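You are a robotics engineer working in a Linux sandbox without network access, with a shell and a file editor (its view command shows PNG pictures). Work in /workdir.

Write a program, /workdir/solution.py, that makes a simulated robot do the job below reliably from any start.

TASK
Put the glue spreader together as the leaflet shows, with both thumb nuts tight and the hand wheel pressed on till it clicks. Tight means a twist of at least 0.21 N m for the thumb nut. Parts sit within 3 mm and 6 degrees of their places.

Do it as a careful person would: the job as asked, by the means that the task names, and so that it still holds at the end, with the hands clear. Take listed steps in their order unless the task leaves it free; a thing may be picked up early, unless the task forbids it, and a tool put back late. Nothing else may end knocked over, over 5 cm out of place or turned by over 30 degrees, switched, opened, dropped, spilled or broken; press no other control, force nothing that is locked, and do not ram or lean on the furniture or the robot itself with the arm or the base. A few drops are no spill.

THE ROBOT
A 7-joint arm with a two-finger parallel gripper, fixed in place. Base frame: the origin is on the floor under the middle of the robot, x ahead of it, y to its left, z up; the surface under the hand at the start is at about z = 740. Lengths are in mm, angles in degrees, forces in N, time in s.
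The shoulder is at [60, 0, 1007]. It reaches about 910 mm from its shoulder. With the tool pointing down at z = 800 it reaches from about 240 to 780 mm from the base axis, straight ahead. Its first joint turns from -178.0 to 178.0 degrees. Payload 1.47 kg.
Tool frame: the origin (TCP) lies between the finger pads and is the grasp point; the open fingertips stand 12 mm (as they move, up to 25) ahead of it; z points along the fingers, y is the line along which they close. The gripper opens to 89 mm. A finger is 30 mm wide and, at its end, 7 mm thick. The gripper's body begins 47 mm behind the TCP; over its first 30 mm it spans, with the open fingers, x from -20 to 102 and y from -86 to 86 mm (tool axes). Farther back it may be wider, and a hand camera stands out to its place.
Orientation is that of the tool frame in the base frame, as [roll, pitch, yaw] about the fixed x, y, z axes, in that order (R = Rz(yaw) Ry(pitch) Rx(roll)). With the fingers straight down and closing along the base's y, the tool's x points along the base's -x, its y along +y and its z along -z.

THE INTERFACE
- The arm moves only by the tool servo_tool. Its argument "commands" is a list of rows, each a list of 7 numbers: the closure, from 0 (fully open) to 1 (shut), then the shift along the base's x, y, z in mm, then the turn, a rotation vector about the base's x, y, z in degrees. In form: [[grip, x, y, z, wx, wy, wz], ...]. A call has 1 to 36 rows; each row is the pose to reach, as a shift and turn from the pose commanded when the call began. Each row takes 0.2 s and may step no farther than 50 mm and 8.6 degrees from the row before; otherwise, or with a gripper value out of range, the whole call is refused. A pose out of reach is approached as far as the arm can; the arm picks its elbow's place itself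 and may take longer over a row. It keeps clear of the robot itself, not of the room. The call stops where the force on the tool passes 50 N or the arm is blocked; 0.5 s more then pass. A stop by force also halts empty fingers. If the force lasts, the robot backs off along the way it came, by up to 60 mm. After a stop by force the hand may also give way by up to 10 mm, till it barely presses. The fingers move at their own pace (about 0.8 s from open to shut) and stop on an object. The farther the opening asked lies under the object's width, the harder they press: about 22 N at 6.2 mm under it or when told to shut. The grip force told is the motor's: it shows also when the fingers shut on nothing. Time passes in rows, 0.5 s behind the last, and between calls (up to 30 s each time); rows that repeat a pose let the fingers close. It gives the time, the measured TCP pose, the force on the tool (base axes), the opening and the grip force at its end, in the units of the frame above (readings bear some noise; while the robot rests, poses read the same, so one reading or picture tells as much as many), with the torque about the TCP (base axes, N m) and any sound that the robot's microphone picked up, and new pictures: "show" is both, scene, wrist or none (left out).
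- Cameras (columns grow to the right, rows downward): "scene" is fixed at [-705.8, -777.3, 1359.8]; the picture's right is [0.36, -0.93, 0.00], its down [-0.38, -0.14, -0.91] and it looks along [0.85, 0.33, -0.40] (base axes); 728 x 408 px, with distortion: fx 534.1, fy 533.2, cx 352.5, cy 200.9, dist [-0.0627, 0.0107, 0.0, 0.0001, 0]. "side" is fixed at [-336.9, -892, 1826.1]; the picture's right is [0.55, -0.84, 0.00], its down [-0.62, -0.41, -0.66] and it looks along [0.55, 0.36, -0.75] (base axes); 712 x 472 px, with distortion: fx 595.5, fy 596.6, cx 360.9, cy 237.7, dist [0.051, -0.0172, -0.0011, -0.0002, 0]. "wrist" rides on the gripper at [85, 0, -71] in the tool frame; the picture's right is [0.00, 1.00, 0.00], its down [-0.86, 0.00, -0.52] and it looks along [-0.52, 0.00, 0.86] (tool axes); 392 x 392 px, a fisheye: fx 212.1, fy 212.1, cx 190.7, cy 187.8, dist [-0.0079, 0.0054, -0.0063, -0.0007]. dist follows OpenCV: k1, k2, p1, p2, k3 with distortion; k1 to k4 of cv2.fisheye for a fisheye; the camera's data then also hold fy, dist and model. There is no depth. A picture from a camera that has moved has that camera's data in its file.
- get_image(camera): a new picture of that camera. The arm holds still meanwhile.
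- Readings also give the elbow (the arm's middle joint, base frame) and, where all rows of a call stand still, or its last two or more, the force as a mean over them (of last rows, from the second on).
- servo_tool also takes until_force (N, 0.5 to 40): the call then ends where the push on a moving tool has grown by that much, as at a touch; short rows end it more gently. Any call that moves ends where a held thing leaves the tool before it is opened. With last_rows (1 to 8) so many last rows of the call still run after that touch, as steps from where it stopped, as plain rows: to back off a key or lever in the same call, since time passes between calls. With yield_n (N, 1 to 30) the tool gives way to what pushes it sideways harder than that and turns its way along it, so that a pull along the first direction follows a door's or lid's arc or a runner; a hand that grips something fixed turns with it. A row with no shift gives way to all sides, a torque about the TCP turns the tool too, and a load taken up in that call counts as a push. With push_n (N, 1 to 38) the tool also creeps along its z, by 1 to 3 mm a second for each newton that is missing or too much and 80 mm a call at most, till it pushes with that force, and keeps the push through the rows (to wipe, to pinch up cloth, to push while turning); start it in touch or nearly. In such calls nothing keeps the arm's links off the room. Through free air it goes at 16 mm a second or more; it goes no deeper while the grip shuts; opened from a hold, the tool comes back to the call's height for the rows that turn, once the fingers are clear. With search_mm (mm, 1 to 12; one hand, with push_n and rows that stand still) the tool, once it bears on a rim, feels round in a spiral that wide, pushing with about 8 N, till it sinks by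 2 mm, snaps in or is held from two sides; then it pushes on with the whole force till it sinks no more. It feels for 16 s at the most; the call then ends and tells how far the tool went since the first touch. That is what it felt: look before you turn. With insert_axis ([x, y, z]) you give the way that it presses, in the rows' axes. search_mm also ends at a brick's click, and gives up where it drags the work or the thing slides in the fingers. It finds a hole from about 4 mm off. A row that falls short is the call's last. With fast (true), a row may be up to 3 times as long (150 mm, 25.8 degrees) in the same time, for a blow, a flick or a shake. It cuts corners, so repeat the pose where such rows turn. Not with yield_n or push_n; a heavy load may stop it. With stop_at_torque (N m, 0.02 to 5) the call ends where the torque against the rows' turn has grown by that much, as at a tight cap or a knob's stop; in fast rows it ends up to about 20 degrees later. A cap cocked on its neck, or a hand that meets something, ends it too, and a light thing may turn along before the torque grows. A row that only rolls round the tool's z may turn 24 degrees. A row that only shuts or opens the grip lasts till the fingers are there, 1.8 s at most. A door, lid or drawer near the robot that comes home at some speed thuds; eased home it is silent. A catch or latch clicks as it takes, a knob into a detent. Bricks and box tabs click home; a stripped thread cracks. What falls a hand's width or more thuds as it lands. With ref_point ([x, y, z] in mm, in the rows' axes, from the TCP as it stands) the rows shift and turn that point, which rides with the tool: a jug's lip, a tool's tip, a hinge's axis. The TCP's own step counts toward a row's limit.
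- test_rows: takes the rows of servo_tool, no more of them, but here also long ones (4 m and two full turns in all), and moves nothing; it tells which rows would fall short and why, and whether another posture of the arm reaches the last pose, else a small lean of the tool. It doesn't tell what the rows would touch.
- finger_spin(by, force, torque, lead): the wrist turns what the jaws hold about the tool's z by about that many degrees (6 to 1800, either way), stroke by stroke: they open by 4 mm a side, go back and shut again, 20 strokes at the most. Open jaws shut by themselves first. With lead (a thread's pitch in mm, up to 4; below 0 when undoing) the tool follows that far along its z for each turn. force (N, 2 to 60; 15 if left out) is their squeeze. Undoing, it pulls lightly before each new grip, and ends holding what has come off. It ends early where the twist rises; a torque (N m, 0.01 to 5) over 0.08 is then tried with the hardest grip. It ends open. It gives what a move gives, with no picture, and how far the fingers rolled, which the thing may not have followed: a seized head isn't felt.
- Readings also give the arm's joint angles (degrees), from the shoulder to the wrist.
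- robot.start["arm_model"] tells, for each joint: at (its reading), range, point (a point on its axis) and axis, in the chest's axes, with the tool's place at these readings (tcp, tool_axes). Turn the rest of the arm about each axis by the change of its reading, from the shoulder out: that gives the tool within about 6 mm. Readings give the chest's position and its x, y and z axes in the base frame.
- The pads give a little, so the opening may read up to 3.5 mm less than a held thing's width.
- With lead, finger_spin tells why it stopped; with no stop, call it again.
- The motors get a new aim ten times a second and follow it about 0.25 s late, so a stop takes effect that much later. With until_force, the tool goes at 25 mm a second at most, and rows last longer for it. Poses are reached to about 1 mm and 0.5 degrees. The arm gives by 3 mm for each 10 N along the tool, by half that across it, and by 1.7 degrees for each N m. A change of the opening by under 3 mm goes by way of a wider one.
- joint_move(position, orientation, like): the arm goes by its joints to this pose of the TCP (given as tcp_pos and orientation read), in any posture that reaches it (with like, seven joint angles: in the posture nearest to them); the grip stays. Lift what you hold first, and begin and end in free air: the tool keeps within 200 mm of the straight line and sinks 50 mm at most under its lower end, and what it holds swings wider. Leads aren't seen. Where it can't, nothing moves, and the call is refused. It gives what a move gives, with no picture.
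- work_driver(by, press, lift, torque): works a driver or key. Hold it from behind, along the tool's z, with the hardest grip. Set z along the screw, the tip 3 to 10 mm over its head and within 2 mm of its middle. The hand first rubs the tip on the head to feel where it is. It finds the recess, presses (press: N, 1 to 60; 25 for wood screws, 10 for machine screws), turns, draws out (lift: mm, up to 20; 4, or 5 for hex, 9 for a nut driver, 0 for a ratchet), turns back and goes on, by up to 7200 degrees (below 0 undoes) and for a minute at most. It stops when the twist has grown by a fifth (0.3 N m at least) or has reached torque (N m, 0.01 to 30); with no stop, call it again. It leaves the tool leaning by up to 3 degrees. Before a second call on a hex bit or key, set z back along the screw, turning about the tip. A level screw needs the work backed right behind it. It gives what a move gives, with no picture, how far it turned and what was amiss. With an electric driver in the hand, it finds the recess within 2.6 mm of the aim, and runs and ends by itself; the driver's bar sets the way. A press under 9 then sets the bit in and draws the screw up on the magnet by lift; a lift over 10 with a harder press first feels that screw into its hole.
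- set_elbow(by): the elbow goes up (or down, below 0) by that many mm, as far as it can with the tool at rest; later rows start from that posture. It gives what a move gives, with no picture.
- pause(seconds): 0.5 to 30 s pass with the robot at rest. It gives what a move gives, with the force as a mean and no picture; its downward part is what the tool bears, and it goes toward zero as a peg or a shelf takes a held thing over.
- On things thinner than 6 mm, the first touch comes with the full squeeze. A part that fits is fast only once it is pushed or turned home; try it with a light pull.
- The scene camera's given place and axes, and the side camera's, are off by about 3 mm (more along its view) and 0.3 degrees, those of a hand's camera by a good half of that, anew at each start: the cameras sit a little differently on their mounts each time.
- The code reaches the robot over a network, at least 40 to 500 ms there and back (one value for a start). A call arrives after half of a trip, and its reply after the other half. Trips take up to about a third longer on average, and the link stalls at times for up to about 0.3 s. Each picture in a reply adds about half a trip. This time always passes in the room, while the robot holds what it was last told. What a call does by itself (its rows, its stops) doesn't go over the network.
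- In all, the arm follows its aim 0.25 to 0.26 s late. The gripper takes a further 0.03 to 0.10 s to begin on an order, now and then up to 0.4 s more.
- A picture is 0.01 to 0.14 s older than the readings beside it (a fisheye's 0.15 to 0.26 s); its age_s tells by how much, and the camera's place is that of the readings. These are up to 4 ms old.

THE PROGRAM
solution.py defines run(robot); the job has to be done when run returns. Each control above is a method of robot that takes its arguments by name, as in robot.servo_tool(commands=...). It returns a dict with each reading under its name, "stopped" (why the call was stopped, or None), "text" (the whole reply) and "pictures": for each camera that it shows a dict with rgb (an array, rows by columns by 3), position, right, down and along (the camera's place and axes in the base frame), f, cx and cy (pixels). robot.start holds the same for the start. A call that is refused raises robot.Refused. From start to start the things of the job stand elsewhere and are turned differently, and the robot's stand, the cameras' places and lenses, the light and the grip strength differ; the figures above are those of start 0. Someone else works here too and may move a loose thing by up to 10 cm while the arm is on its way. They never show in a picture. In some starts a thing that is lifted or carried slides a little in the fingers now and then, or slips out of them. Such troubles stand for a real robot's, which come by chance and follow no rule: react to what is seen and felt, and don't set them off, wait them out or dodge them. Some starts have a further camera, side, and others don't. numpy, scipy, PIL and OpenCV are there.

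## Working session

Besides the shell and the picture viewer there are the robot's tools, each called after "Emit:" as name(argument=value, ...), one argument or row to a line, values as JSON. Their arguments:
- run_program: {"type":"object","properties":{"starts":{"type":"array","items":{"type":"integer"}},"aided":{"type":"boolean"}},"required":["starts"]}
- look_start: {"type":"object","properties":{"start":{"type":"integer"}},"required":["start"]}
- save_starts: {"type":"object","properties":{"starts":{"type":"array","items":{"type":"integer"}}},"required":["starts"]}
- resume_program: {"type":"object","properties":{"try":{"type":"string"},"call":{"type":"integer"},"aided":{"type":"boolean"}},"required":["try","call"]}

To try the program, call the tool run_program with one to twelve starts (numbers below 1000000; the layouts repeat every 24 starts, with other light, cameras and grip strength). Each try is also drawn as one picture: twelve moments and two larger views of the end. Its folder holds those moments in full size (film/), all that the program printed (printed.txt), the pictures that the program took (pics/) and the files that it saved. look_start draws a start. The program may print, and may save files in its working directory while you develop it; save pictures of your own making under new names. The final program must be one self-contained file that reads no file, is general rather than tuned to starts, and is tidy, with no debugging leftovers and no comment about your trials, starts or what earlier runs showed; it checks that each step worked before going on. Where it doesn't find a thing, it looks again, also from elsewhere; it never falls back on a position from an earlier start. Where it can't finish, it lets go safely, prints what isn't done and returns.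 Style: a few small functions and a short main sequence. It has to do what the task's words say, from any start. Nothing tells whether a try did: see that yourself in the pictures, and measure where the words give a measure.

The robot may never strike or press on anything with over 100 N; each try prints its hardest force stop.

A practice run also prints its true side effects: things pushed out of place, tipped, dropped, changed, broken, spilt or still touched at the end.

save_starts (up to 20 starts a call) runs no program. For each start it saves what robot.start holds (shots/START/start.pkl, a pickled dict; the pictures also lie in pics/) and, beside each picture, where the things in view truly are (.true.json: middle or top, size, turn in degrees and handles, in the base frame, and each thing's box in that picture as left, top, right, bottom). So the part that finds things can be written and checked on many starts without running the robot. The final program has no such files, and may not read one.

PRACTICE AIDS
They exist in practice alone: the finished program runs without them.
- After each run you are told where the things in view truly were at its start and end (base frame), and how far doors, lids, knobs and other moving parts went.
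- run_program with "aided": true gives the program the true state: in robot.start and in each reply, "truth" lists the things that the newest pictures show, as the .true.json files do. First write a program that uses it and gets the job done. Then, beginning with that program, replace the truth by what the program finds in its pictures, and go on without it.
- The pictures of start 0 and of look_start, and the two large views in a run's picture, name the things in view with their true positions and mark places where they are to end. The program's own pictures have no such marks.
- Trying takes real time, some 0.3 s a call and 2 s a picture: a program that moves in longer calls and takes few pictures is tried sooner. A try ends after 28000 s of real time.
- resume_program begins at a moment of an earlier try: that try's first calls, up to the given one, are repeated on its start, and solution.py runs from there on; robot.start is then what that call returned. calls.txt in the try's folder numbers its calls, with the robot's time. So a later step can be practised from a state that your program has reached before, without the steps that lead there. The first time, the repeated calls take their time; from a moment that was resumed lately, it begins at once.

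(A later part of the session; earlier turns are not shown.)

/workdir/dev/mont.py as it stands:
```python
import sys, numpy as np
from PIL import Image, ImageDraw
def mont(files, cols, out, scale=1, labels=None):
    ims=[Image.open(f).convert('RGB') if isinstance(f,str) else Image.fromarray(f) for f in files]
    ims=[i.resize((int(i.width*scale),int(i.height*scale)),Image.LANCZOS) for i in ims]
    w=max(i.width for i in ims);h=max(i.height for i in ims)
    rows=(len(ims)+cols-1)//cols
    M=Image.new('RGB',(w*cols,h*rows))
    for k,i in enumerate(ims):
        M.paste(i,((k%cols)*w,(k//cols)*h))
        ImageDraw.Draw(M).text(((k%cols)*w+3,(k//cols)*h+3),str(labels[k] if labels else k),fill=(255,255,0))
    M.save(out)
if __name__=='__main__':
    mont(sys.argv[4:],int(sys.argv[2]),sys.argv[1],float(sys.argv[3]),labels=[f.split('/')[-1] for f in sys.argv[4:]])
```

View /workdir/dev/m.png

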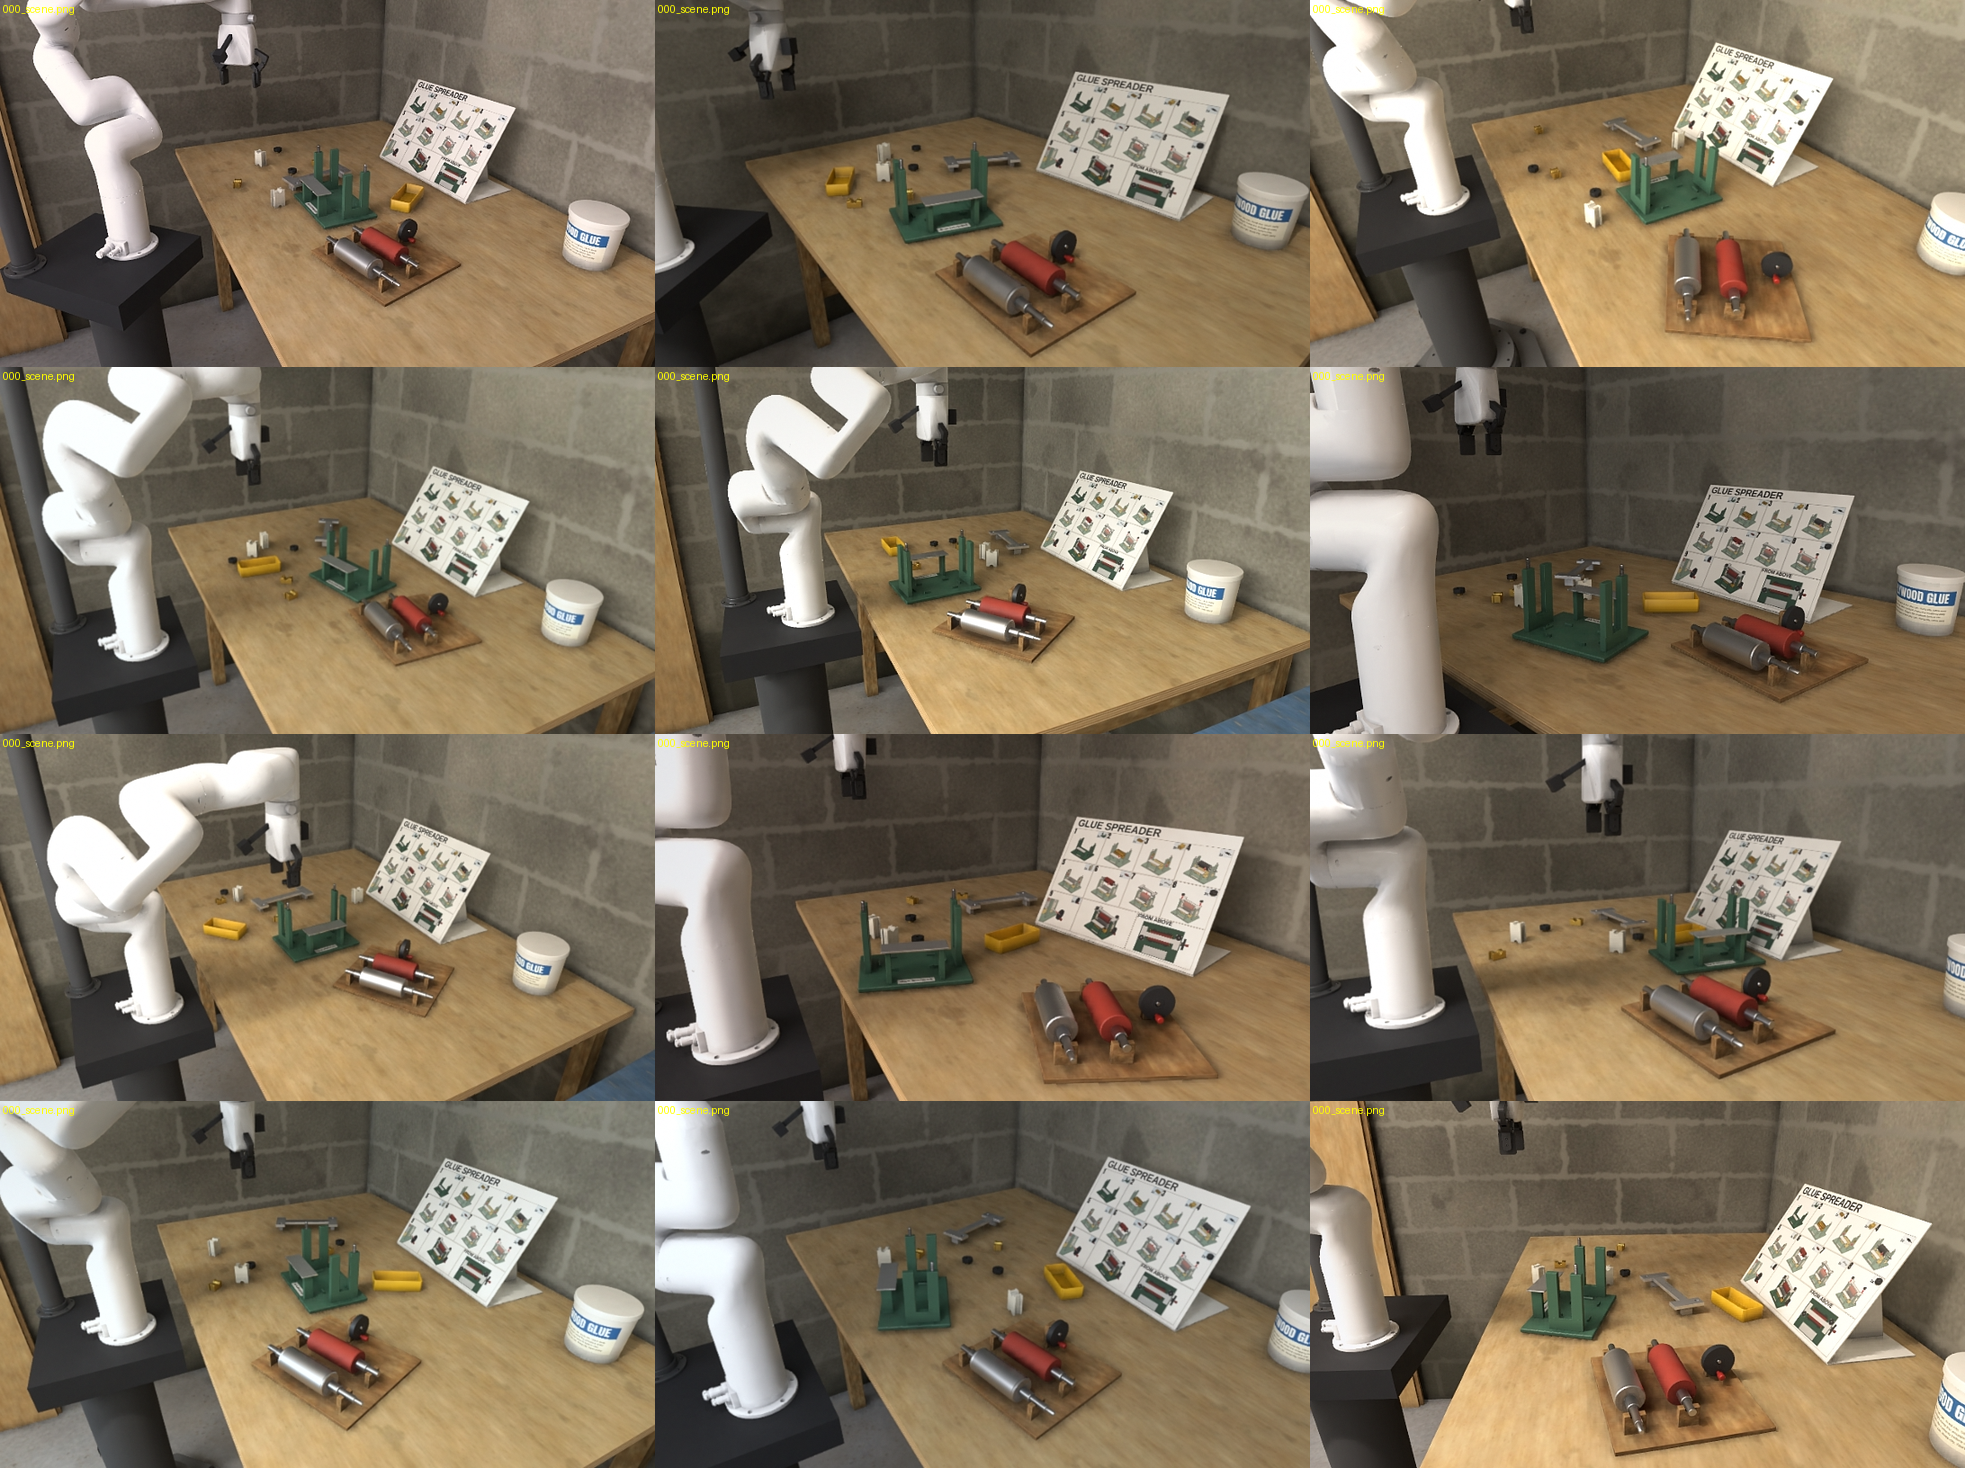

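```bash
cd /workdir; cat > dev/geo.py <<'E'
import numpy as np, cv2, json, pickle
def cam_R(c): return np.array([c['right'],c['down'],c['along']],float)
def K(c): return np.array([[c['f'],0,c['cx']],[0,c.get('fy',c['f']),c['cy']],[0,0,1.]])
def project(c,P):
    P=np.asarray(P,float).reshape(-1,3); q=(P-np.array(c['position']))@cam_R(c).T
    d=np.array(c['dist'],float)
    if c['model']=='fisheye':
        r=np.hypot(q[:,0],q[:,1])+1e-9; th=np.arctan2(r,q[:,2]); t2=th*th
        td=th*(1+t2*(d[0]+t2*(d[1]+t2*(d[2]+t2*d[3]))))
        x=q[:,0]/r*td;y=q[:,1]/r*td
    else:
        x=q[:,0]/q[:,2];y=q[:,1]/q[:,2];r2=x*x+y*y
        k=1+r2*(d[0]+r2*(d[1]+r2*d[4]))
        x,y=x*k+2*d[2]*x*y+d[3]*(r2+2*x*x),y*k+d[2]*(r2+2*y*y)+2*d[3]*x*y
    return np.c_[c['f']*x+c['cx'],c.get('fy',c['f'])*y+c['cy']]
def rays(c,uv):
    uv=np.asarray(uv,float).reshape(-1,1,2)
    if c['model']=='fisheye': n=cv2.fisheye.undistortPoints(uv,K(c),np.array(c['dist'],float))
    else: n=cv2.undistortPoints(uv,K(c),np.array(c['dist'],float))
    d=np.c_[n.reshape(-1,2),np.ones(len(n))]@cam_R(c)
    return d/np.linalg.norm(d,axis=1,keepdims=True)
def tri(obs):
    A=np.zeros((3,3));b=np.zeros(3)
    for c,uv in obs:
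        d=rays(c,uv)[0];M=np.eye(3)-np.outer(d,d);A+=M;b+=M@np.array(c['position'])
    return np.linalg.solve(A,b)
def onz(c,uv,z):
    d=rays(c,uv);p=np.array(c['position']);return p+d*((z-p[2])/d[:,2])[:,None]
def start(s): return pickle.load(open(f'/workdir/shots/{s}/start.pkl','rb'))
E
cd dev; python3 - <<'E'
from geo import *
P=start(0)['pictures']
for a,b in [((464,88),(522,65)),((573,119),(617,168)),((519,227),(524,271)),((421,182),(454,160))]:
    print(tri([(P['scene'],a),(P['side'],b)]))
import json,glob
for s in range(12,24):
    d=start(s)
    print(s,d['tcp_pos'],d['orientation'],d['joint angles'],list(d['pictures']))
    for f in glob.glob(f'../shots/{s}/pics/*scene.true.json'):
        print('   ',[(t['name'][:7],int(t['centre'][0]),int(t['centre'][1]),int(t['yaw'])) for t in json.load(open(f))['things']])
E
cd ..; python3 dev/mont.py dev/m.png 3 0.9 $(for i in 12 13 14 15 16 17 18 19 20 21 22 23; do echo shots/$i/pics/000_scene.png; done)
```

```text
[ 945.33261649 -515.70353089 1016.00405405]
[ 706.97479776 -828.70549466 1011.44652053]
[ 581.64939716 -739.25912327  749.36146844]
[ 873.29239355 -411.15009449  716.62235965]
12 [458.2, -199.9, 1017.9] [-180.0, 0.0, 180.0] [-36.1, -6.3, 8.9, 115.3, 1.0, 70.8, 152.5] ['scene', 'wrist', 'side']
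    [('spreade', 572, 258, 92), ('glue pa', 392, 166, 25), ('brass b', 541, 705, -63), ('tall be', 654, 111, 93), ('brass b', 449, 552, -133), ('tall be', 583, 468, 159), ('grooved', 407, -111, -166), ('rubber ', 481, -80, -166), ('top bri', 658, 526, -91), ('thumb n', 313, 317, 178), ('thumb n', 367, 272, -122), ('hand wh', 563, -58, 122), ('drainin', 485, -79, -76)]
13 [371.9, -107.2, 1092.1] [180.0, 0.0, -180.0] [-99.5, -55.8, 45.5, 119.7, 37.3, 102.9, 120.0] ['scene', 'wrist', 'side']
    [('spreade', 647, 185, 147), ('glue pa', 568, 393, -93), ('brass b', 433, 419, 171), ('tall be', 385, 627, -63), ('brass b', 588, 645, -54), ('tall be', 259, 400, -157), ('grooved', 516, -121, 170), ('rubber ', 597, -124, 170), ('top bri', 727, 511, 162), ('thumb n', 302, 239, -153), ('thumb n', 497, 459, 129), ('hand wh', 680, -139, 97), ('drainin', 601, -125, -100)]
14 [461.9, -28.4, 1008.1] [-180.0, 0.0, -180.0] [70.6, -35.0, -60.4, 123.2, -30.7, 77.8, -157.6] ['scene', 'wrist', 'side']
    [('spreade', 529, 84, 99), ('glue pa', 721, -9, -6), ('brass b', 553, 267, 141), ('tall be', 335, 228, -95), ('brass b', 393, 80, 26), ('tall be', 800, 215, -166), ('grooved', 514, -288, -154), ('rubber ', 580, -242, -154), ('top bri', 618, 430, -8), ('thumb n', 464, 512, 31), ('thumb n', 699, 271, 36), ('hand wh', 656, -205, 133), ('drainin', 584, -240, -64)]
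15 [255.8, 282.6, 1001.4] [-180.0, 0.0, -180.0] [54.7, -25.8, 0.5, 135.9, 0.2, 69.9, -124.9] ['scene', 'wrist', 'side']
    [('spreade', 622, -9, -98), ('glue pa', 481, 169, -177), ('brass b', 496, 464, 17), ('tall be', 301, 288, 63), ('brass b', 433, 495, 103), ('tall be', 446, 254, -97), ('grooved', 537, -358, -154), ('rubber ', 604, -312, -154), ('top bri', 725, 252, -107), ('thumb n', 570, 424, 158), ('thumb n', 586, 319, 90), ('hand wh', 679, -275, 133)]
16 [152.0, -407.3, 1092.5] [180.0, 0.0, 180.0] [-76.2, -11.7, -0.9, 108.8, -0.2, 82.9, 102.9] ['scene', 'wrist', 'side']
    [('spreade', 407, -496, 132), ('glue pa', 305, -208, 72), ('brass b', 669, -220, -93), ('tall be', 757, -176, 132), ('brass b', 299, -374, -39), ('tall be', 543, -457, 146), ('grooved', 133, -669, 161), ('rubber ', 213, -683, 161), ('top bri', 683, -399, 85), ('thumb n', 410, -290, 168), ('thumb n', 561, -264, -86), ('hand wh', 292, -711, 88), ('drainin', 217, -685, -109)]
17 [445.8, 125.0, 1012.3] [180.0, 0.0, 180.0] [78.3, -24.2, -51.8, 123.2, -19.7, 73.3, -145.1] ['scene', 'wrist', 'side']
    [('spreade', 547, 120, 87), ('glue pa', 666, 536, -6), ('brass b', 361, 256, -90), ('tall be', 505, 542, -155), ('brass b', 555, 454, -122), ('tall be', 368, 75, 20), ('grooved', 509, -172, 149), ('rubber ', 583, -202, 149), ('top bri', 722, 272, -106), ('thumb n', 423, 407, -24), ('thumb n', 574, 285, 66), ('hand wh', 656, -245, 77), ('drainin', 587, -204, -121)]
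18 [482.3, 75.7, 1041.4] [180.0, 0.0, 180.0] [92.5, -32.8, -65.4, 113.5, -29.8, 82.7, -144.6] ['scene', 'wrist', 'side']
    [('spreade', 450, 25, 96), ('glue pa', 646, -3, 124), ('brass b', 740, -5, 176), ('tall be', 793, 25, 33), ('brass b', 656, 140, -86), ('tall be', 538, 177, -156), ('grooved', 488, -313, 179), ('rubber ', 568, -302, 179), ('top bri', 687, 378, 88), ('thumb n', 483, 266, -150), ('thumb n', 508, 472, -144), ('hand wh', 652, -304, 106)]
19 [420.6, 329.0, 1051.1] [-180.0, 0.0, -180.0] [41.7, 1.6, 0.7, 101.2, 0.0, 77.1, -137.6] ['scene', 'wrist', 'side']
    [('spreade', 573, 30, 175), ('glue pa', 595, 282, 169), ('brass b', 367, 255, -50), ('tall be', 476, 336, 147), ('brass b', 755, 202, -2), ('tall be', 460, 268, 26), ('grooved', 531, -228, -176), ('rubber ', 610, -210, -176), ('top bri', 532, 484, -4), ('thumb n', 735, 38, -94), ('thumb n', 331, 399, 31), ('hand wh', 694, -203, 112)]
20 [438.3, 305.0, 1014.7] [180.0, 0.0, -180.0] [35.9, 1.6, 3.0, 107.2, -0.1, 71.2, -141.0] ['scene', 'wrist', 'side']
    [('spreade', 472, 22, 180), ('glue pa', 499, 367, -56), ('brass b', 636, 316, 72), ('tall be', 638, 379, 168), ('brass b', 698, 435, 97), ('tall be', 538, 206, 46), ('grooved', 627, -231, 148), ('rubber ', 702, -263, 148), ('top bri', 663, 169, 84), ('thumb n', 392, 195, 108), ('thumb n', 409, 486, 78), ('hand wh', 774, -307, 76)]
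21 [156.6, -395.6, 1092.0] [180.0, 0.0, -180.0] [-76.0, -13.6, -0.2, 110.7, -0.1, 82.9, 103.8] ['scene', 'wrist', 'side']
    [('spreade', 590, -326, 155), ('glue pa', 574, -103, -97), ('brass b', 663, -66, 35), ('tall be', 742, -26, 92), ('brass b', 463, -136, -87), ('tall be', 692, -147, -150), ('grooved', 434, -604, 157), ('rubber ', 512, -624, 157), ('top bri', 521, 175, -37), ('thumb n', 560, 13, 15), ('thumb n', 332, -282, 19), ('hand wh', 590, -656, 85)]
22 [393.4, -131.4, 1058.0] [180.0, 0.1, -180.0] [-92.6, -44.3, 49.4, 122.7, 32.1, 89.8, 127.0] ['scene', 'wrist', 'side']
    [('spreade', 612, 14, -85), ('glue pa', 561, 256, -76), ('brass b', 346, 227, -33), ('tall be', 747, 84, -135), ('brass b', 412, 88, -107), ('tall be', 575, 432, -69), ('grooved', 447, -276, 179), ('rubber ', 527, -265, 179), ('top bri', 736, 336, 118), ('thumb n', 442, 297, -13), ('thumb n', 455, 240, -168), ('hand wh', 611, -265, 107), ('drainin', 531, -265, -91)]
23 [349.1, -304.1, 1098.9] [-180.0, 0.0, 180.0] [-21.4, -12.1, -21.9, 107.1, -4.5, 84.2, 137.5] ['scene', 'wrist', 'side']
    [('spreade', 529, -313, -133), ('glue pa', 635, -496, -35), ('brass b', 726, -25, 83), ('tall be', 776, -55, 84), ('brass b', 634, -193, -87), ('tall be', 471, -148, 120), ('grooved', 153, -460, 150), ('rubber ', 229, -489, 150), ('top bri', 808, -270, -147), ('thumb n', 600, -110, 41), ('thumb n', 768, -143, -118), ('hand wh', 302, -530, 78), ('drainin', 232, -491, -120)]
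```

View /workdir/dev/m.png

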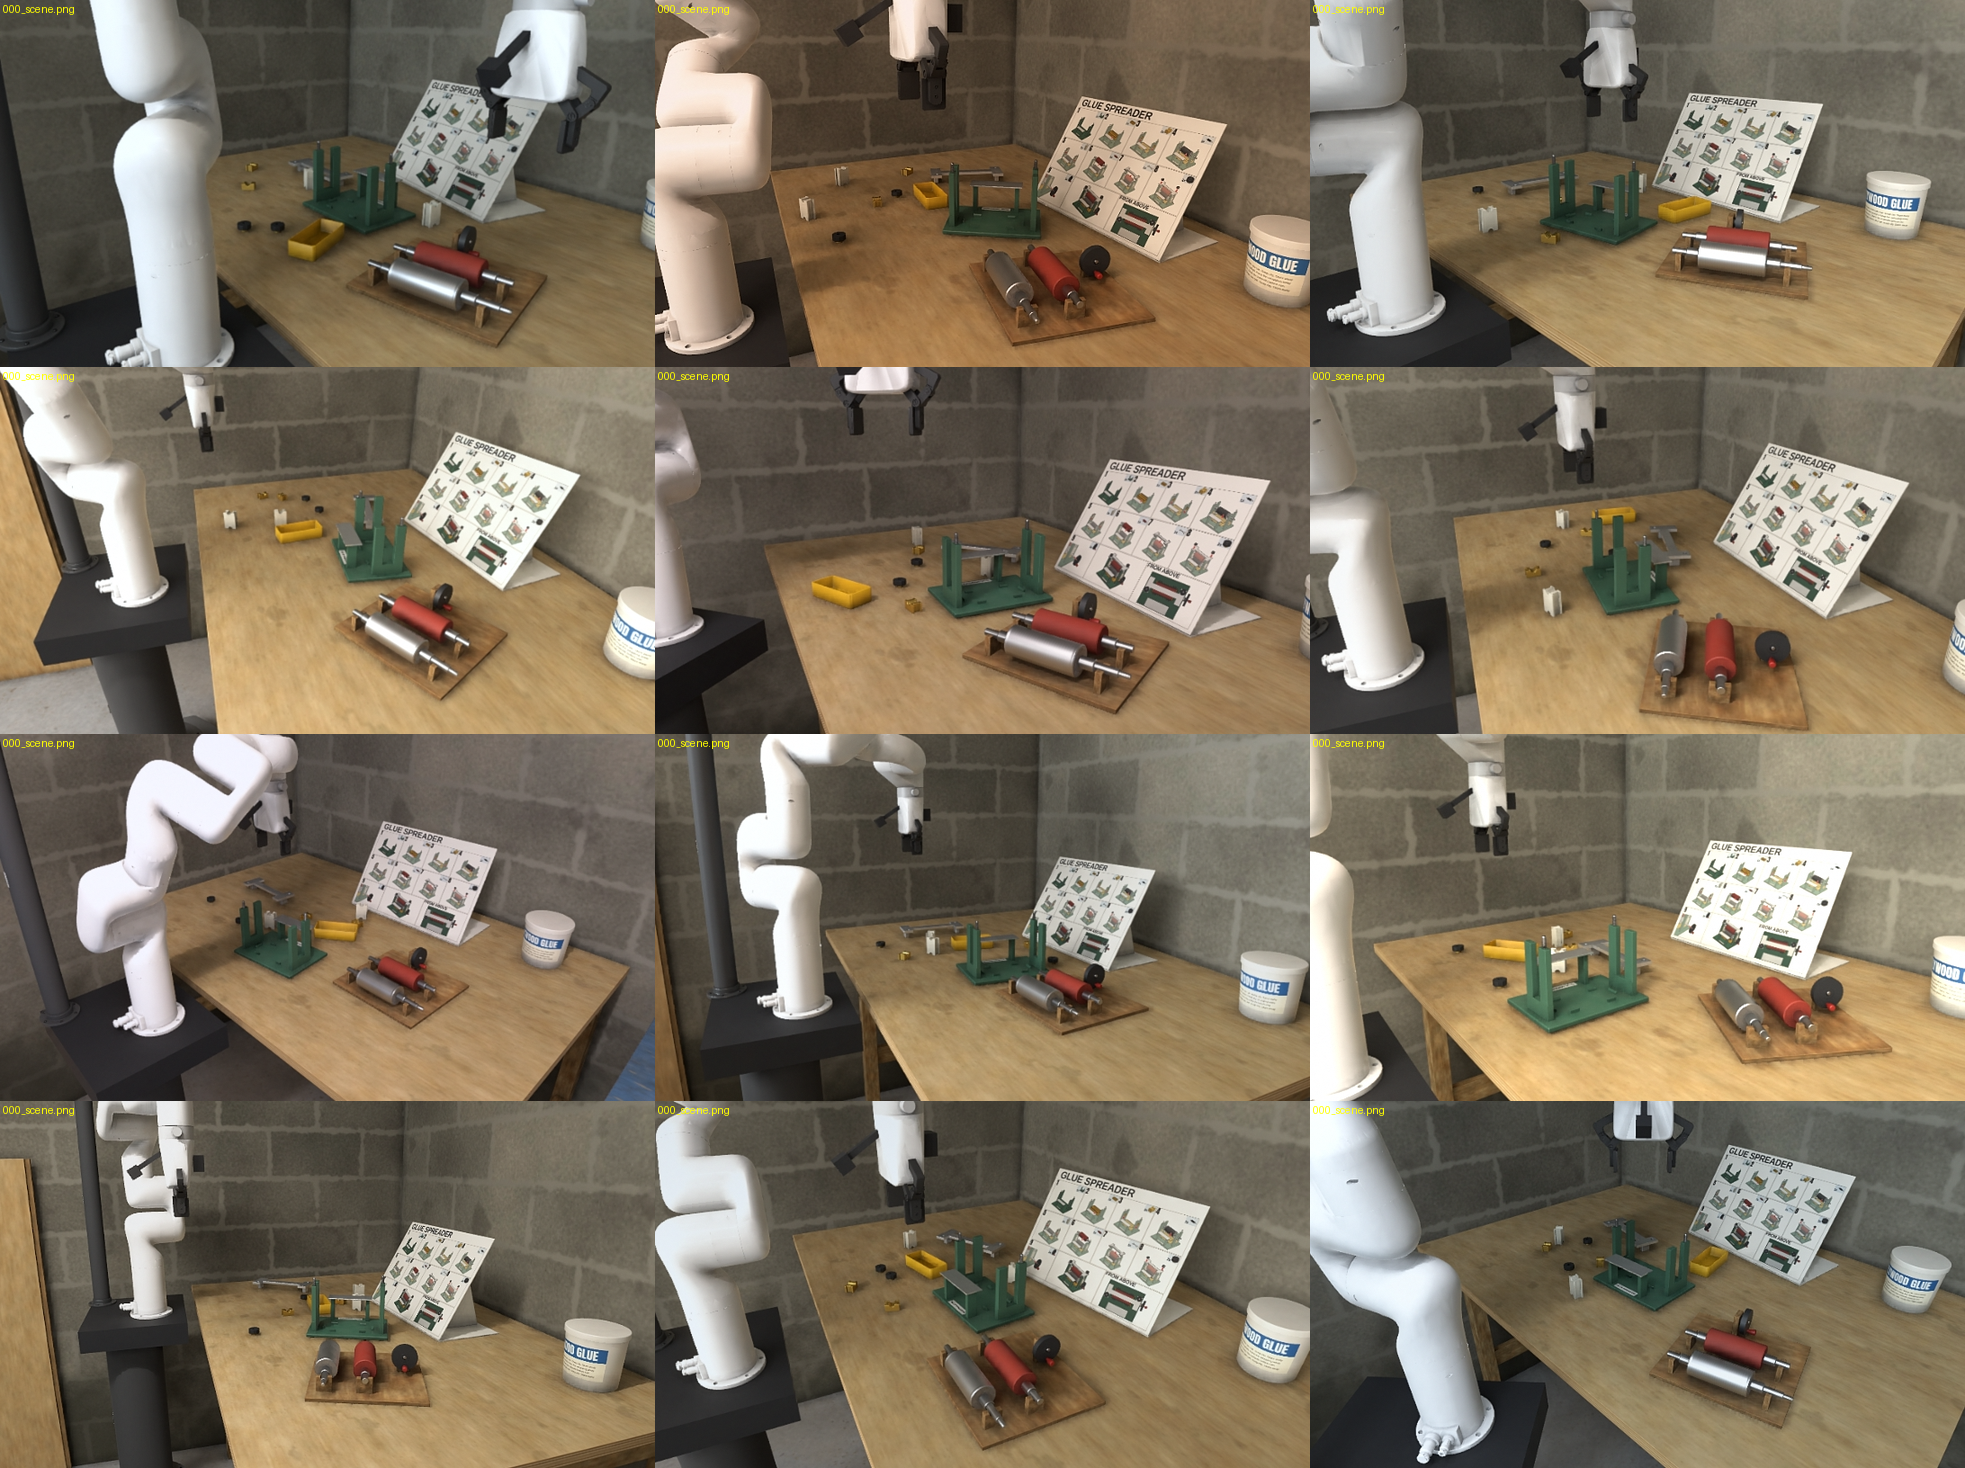

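```bash
cd /workdir/dev; python3 - <<'E'
from geo import *
import cv2
for s in range(24):
    c=start(s)['pictures']['scene']; im=c['rgb']
    g=im.min(2).astype(float); 
    m=(g>0.62*np.percentile(g,99)).astype(np.uint8)
    m=cv2.morphologyEx(m,cv2.MORPH_CLOSE,np.ones((3,3)))
    cs,_=cv2.findContours(m,cv2.RETR_EXTERNAL,cv2.CHAIN_APPROX_SIMPLE)
    for k in cs:
        h=cv2.convexHull(k); x,y,w,hh=cv2.boundingRect(h)
        if cv2.contourArea(h)>6000 and x>350 and x<520:
            q=cv2.approxPolyDP(h,8,True).reshape(-1,2).astype(float)
            if len(q)==4:
                sm=q.sum(1); tl=q[np.argmin(q[:,1])]; br=q[np.argmax(q[:,1])]; bl=q[np.argmin(q[:,0])]; tr=q[np.argmax(q[:,0])]
                print(s,onz(c,[bl,br],742).round().tolist(),onz(c,[tl,tr],1013).round().tolist())
E
```

```text
0 [[888.0, -411.0, 742.0], [600.0, -737.0, 742.0]] [[962.0, -515.0, 1013.0], [685.0, -831.0, 1013.0]]
1 [[779.0, 585.0, 742.0], [1116.0, 332.0, 742.0]] [[868.0, 628.0, 1013.0], [1176.0, 381.0, 1013.0]]
3 [[940.0, 259.0, 742.0], [935.0, -159.0, 742.0]] [[1048.0, 212.0, 1013.0], [1052.0, -186.0, 1013.0]]
4 [[873.0, 229.0, 742.0], [869.0, -195.0, 742.0]] [[978.0, 172.0, 1013.0], [982.0, -224.0, 1013.0]]
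5 [[877.0, 200.0, 742.0], [811.0, -211.0, 742.0]] [[839.0, 63.0, 1013.0], [790.0, -286.0, 1013.0]]
6 [[888.0, 357.0, 742.0], [884.0, -61.0, 742.0]] [[1015.0, 332.0, 1013.0], [1014.0, -81.0, 1013.0]]
7 [[783.0, 258.0, 742.0], [876.0, -157.0, 742.0]] [[864.0, 218.0, 1013.0], [958.0, -163.0, 1013.0]]
9 [[888.0, 156.0, 742.0], [870.0, -261.0, 742.0]] [[1010.0, 122.0, 1013.0], [998.0, -282.0, 1013.0]]
10 [[894.0, 174.0, 742.0], [872.0, -251.0, 742.0]] [[1011.0, 142.0, 1013.0], [994.0, -272.0, 1013.0]]
11 [[938.0, 273.0, 742.0], [963.0, -164.0, 742.0]] [[1068.0, 234.0, 1013.0], [1091.0, -181.0, 1013.0]]
15 [[820.0, 192.0, 742.0], [859.0, -226.0, 742.0]] [[941.0, 166.0, 1013.0], [976.0, -238.0, 1013.0]]
16 [[658.0, -595.0, 742.0], [337.0, -878.0, 742.0]] [[646.0, -709.0, 1013.0], [355.0, -970.0, 1013.0]]
17 [[851.0, 261.0, 742.0], [856.0, -157.0, 742.0]] [[952.0, 204.0, 1013.0], [963.0, -185.0, 1013.0]]
20 [[943.0, 254.0, 742.0], [930.0, -175.0, 742.0]] [[1032.0, 198.0, 1013.0], [1024.0, -206.0, 1013.0]]
23 [[881.0, -465.0, 742.0], [547.0, -719.0, 742.0]] [[916.0, -567.0, 1013.0], [603.0, -821.0, 1013.0]]
```

```bash
cd /workdir; cat > dev/exlib.py <<'E'
import numpy as np, pickle, cv2
from scipy.spatial.transform import Rotation as Rot
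def rpy(o): return Rot.from_euler('xyz',o,degrees=True).as_matrix()
def rv(v): return Rot.from_rotvec(np.radians(v)).as_matrix()
def lg(R): return np.degrees(Rot.from_matrix(R).as_rotvec())
DOWN=np.diag([-1.,1,-1])
def down(yaw): return rv([0,0,yaw])@DOWN
CAMP=np.array([85.,0,-71]); CAMR=np.array([[0,1,0],[-.8553,0,-.5182],[-.5182,0,.8553]]).T
class Arm:
    def __init__(s,robot):
        s.r=robot; s.last=robot.start; s.grip=0.; s.shots=[]
    @property
    def p(s): return np.array(s.last['tcp_pos'],float)
    @property
    def R(s): return rpy(s.last['orientation'])
    def move(s,p,R=None,grip=None,step=40,ang=7,hold=1,**kw):
        R=s.R if R is None else R
        if grip is not None: s.grip=grip
        d=np.array(p,float)-s.p; w=lg(R@s.R.T)
        n=int(max(1,np.ceil(np.linalg.norm(d)/step),np.ceil(np.linalg.norm(w)/ang)))
        if n>34:
            s.move(s.p+d/2,rv(w/2)@s.R,step=step,ang=ang); return s.move(p,R,step=step,ang=ang,hold=hold,**kw)
        rows=[[s.grip,*(d*min(k,n)/n),*(w*min(k,n)/n)] for k in range(1,n+1+hold)]
        s.last=s.r.servo_tool(commands=[[float(x) for x in r] for r in rows],**kw)
        if s.last['stopped']: print('STOP',s.last['stopped'])
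        return s.last
    def snap(s,cam='wrist'):
        r=s.r.get_image(camera=cam); c=dict(r['pictures'][cam]); c['tcp']=s.p; c['R']=s.R; c['truth']=r.get('truth'); c['width']=s.last['width']; s.shots.append(c); return c
    def save(s,name='shots.pkl'): pickle.dump(s.shots,open(name,'wb'))
def campose(campos,target,updown):
    "tool pose so that camera looks at target; picture's down is toward updown"
    a=np.array(target,float)-campos; a/=np.linalg.norm(a)
    d=np.array(updown,float)-a*(a@updown); d/=np.linalg.norm(d)
    R=np.c_[np.cross(d,a),d,a]@CAMR.T
    R=Rot.from_matrix(R).as_matrix()
    return np.array(campos)-R@CAMP,R
E
cat > dev/ex1.py <<'E'
def run(robot):
    a=Arm(robot)
    print(robot.start.get('truth'))
    n=np.array([-0.93,0,0.37]); up=np.array([0.37,0,0.93]); c=np.array([905,52,877.])
    p,R=campose(c+n*300,c+up*40,up); a.move(a.p+[0,0,40]); a.move(p+[0,0,40],R); print(a.last['text']); a.snap()
    for v,ys in ((85,(150,50,-50,-150)),(0,(-150,-50,50,150)),(-75,(150,50,-50,-150))):
        for y in ys:
            t=c+up*v+[0,y,0]
            p,R=campose(t+n*145+up*(10 if v>-50 else 20),t+up*10,up)
            a.move(p,R); print(p.round(),a.p, a.last['joint angles']); a.snap()
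    a.save()
E
cat dev/exlib.py dev/ex1.py > solution.py
```

```text
(no output)
```

Emit:
run_program(
  starts=[17],
  aided=true,
)

```text
start 17: the program ran to its end; ended at 25 s after 27 calls; force stops 0; side effects: none; picture: runs/003_start17/film.png
truly, at the start (base frame, mm): spreader frame middle [547.0, 120.0, 819.0], turned 87.0 degrees; glue pan middle [666.0, 536.0, 756.0], turned -6.0 degrees; brass bearing middle [361.0, 256.0, 749.0], turned -90.0 degrees; tall bearing middle [505.0, 542.0, 765.0], turned -155.0 degrees; brass bearing middle [555.0, 454.0, 749.0], turned -122.0 degrees; tall bearing middle [368.0, 75.0, 765.0], turned 20.0 degrees; grooved roller middle [509.0, -172.0, 779.0], turned 149.0 degrees; rubber roller middle [583.0, -202.0, 779.0], turned 149.0 degrees; top bridge middle [722.0, 272.0, 755.0], turned -106.0 degrees; thumb nut middle [423.0, 407.0, 748.0], turned -24.0 degrees; thumb nut middle [574.0, 285.0, 748.0], turned 66.0 degrees; hand wheel middle [656.0, -245.0, 787.0], turned 77.0 degrees; draining rack middle [587.0, -204.0, 771.0], turned -121.0 degrees
truly, at the end (base frame, mm): spreader frame middle [547.0, 120.0, 819.0], turned 87.0 degrees; glue pan middle [666.0, 536.0, 756.0], turned -6.0 degrees; brass bearing middle [361.0, 256.0, 749.0], turned -90.0 degrees; tall bearing middle [505.0, 542.0, 765.0], turned -155.0 degrees; brass bearing middle [555.0, 454.0, 749.0], turned -122.0 degrees; tall bearing middle [368.0, 75.0, 765.0], turned 20.0 degrees; grooved roller middle [509.0, -172.0, 779.0], turned 149.0 degrees; rubber roller middle [583.0, -202.0, 779.0], turned 149.0 degrees; top bridge middle [722.0, 272.0, 755.0], turned -106.0 degrees; thumb nut middle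 [423.0, 407.0, 748.0], turned -24.0 degrees; thumb nut middle [574.0, 285.0, 748.0], turned 66.0 degrees; hand wheel middle [656.0, -245.0, 787.0], turned 77.0 degrees; leaflet middle [956.0, 59.0, 873.0], turned -89.0 degrees; draining rack middle [587.0, -204.0, 771.0], turned -121.0 degrees; sealed glue tub middle [960.0, -400.0, 802.0], turned -105.0 degrees
1.0, 34.0, 50.0], 'yaw': 20.0, 'tilt': 0, 'foot_top_z': [740.0, 790.0]}, {'name': 'grooved roller', 'centre': [509.0, -172.0, 779.0], 'size': [48.0, 48.0, 232.0], 'yaw': 149.0, 'tilt': 90, 'foot_top_z': [751.0, 806.0]}, {'name': 'rubber roller', 'centre': [583.0, -202.0, 779.0], 'size': [48.0, 48.0, 208.0], 'yaw': 149.0, 'tilt': 90, 'foot_top_z': [751.0, 806.0]}, {'name': 'top bridge', 'centre': [722.0, 272.0, 755.0], 'size': [210.0, 74.0, 30.0], 'yaw': -106.0, 'tilt': 0, 'foot_top_z': [740.0, 770.0]}, {'name': 'thumb nut', 'centre': [423.0, 407.0, 748.0], 'size': [30.0, 30.0, 17.0], 'yaw': -24.0, 'tilt': 0, 'foot_top_z': [740.0, 757.0]}, {'name': 'thumb nut', 'centre': [574.0, 285.0, 748.0], 'size': [30.0, 30.0, 17.0], 'yaw': 66.0, 'tilt': 0, 'foot_top_z': [740.0, 757.0]}, {'name': 'hand wheel', 'centre': [656.0, -245.0, 787.0], 'size': [56.0, 56.0, 34.0], 'yaw': 77.0, 'tilt': 90, 'foot_top_z': [759.0, 815.0]}, {'name': 'draining rack', 'centre': [587.0, -204.0, 771.0], 'size': [250.0, 240.0, 62.0], 'yaw': -121.0, 'tilt': 0, 'foot_top_z': [740.0, 802.0]}]
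t: 3.6
tcp_pos: [735.6, 52.4, 1034.9]
orientation: [179.8, 44.5, 179.7]
contact_force: [-0.9, -0.2, -0.1]
ft_torque: [-0.02, 0.0, -0.03]
width: 88.8
grip_force: 0.1
joint angles: [23.6, 14.6, -19.9, 109.1, 2.0, 12.7, -175.2]
elbow: [178.9, 32.8, 1278.3]
joints allow a turn about the tool's z of: [360.0, -40.0]
chest position: [0.2, 0.1, 1006.9]
chest axes: [[1.0, 0.0, 0.0], [0.0, 1.0, 0.0], [0.0, 0.0, 1.0]]
[ 916.  202. 1014.] [ 881.8  174.3 1015.4] [16.1, 65.5, -10.1, 24.0, 0.1, 53.3, -165.0]
[ 916.  102. 1014.] [ 883.6  164.6 1014.8] [15.0, 66.9, -9.7, 21.4, 0.4, 54.5, -165.9]
[ 916.    2. 1014.] [ 891.9  123.3 1012.9] [11.5, 64.1, -6.9, 26.7, -0.3, 51.6, -169.3]
[ 916.  -98. 1014.] [ 899.7   36.7 1014.3] [2.8, 66.9, 0.5, 21.0, -2.4, 54.4, -176.5]
[884. -98. 935.] [ 880.8 -100.2  936.3] [-24.0, 59.2, 32.5, 53.7, -31.9, 36.6, -175.2]
[884.   2. 935.] [890.8   4.4 934.3] [-13.3, 59.5, 28.2, 51.7, -34.7, 37.3, -164.8]
[884. 102. 935.] [883.3 102.9 932.8] [-4.1, 58.8, 24.7, 51.6, -37.3, 38.2, -155.0]
[884. 202. 935.] [884.6 199.8 936.9] [13.5, 69.5, 7.7, 28.4, -21.4, 47.3, -156.2]
[860. 202. 867.] [857.3 201.3 865.3] [11.8, 62.1, 7.7, 51.2, -23.7, 36.5, -151.4]
[860. 102. 867.] [859.7 102.9 865.4] [1.4, 56.3, 10.7, 62.6, -23.2, 30.0, -158.4]
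[860.   2. 867.] [861.5   1.1 868.1] [-8.6, 54.8, 13.6, 65.8, -19.0, 27.9, -169.9]
[860. -98. 867.] [857.8 -96.7 865.1] [-23.9, 58.5, 27.2, 63.6, -29.7, 30.4, -174.0]
```

```bash
cd /workdir; ls runs/003_start17 runs/003_start17/pics; cat runs/003_start17/calls.txt | head; python3 - <<'E'
import pickle,sys,glob
sys.path.insert(0,'dev')
from mont import mont
f=glob.glob('runs/003_start17/**/shots.pkl',recursive=True);print(f)
S=pickle.load(open(f[0],'rb'))
from PIL import Image
Image.fromarray(S[0]['rgb'][::-1,::-1]).resize((1176,1176),Image.LANCZOS).save('dev/a.png')
mont([s['rgb'][::-1,::-1].copy() for s in S[1:]],4,'dev/m.png',1.25)
E
```

```text
runs/003_start17:
calls.txt
film
film.png
pics
printed.txt
shots.pkl
solution.py

runs/003_start17/pics:
000_scene.json
000_scene.png
000_side.json
000_side.png
000_wrist.json
000_wrist.png
003_wrist.json
003_wrist.png
006_wrist.json
006_wrist.png
008_wrist.json
008_wrist.png
010_wrist.json
010_wrist.png
012_wrist.json
012_wrist.png
015_wrist.json
015_wrist.png
017_wrist.json
017_wrist.png
019_wrist.json
019_wrist.png
022_wrist.json
022_wrist.png
024_wrist.json
024_wrist.png
026_wrist.json
026_wrist.png
029_wrist.json
029_wrist.png
031_wrist.json
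031_wrist.png
1 1.0 s servo_tool
2 3.6 s servo_tool
3 3.7 s get_image
4 6.0 s servo_tool
5 6.0 s get_image
6 6.9 s servo_tool
7 7.0 s get_image
8 8.2 s servo_tool
9 8.2 s get_image
10 9.6 s servo_tool
['runs/003_start17/shots.pkl']
```

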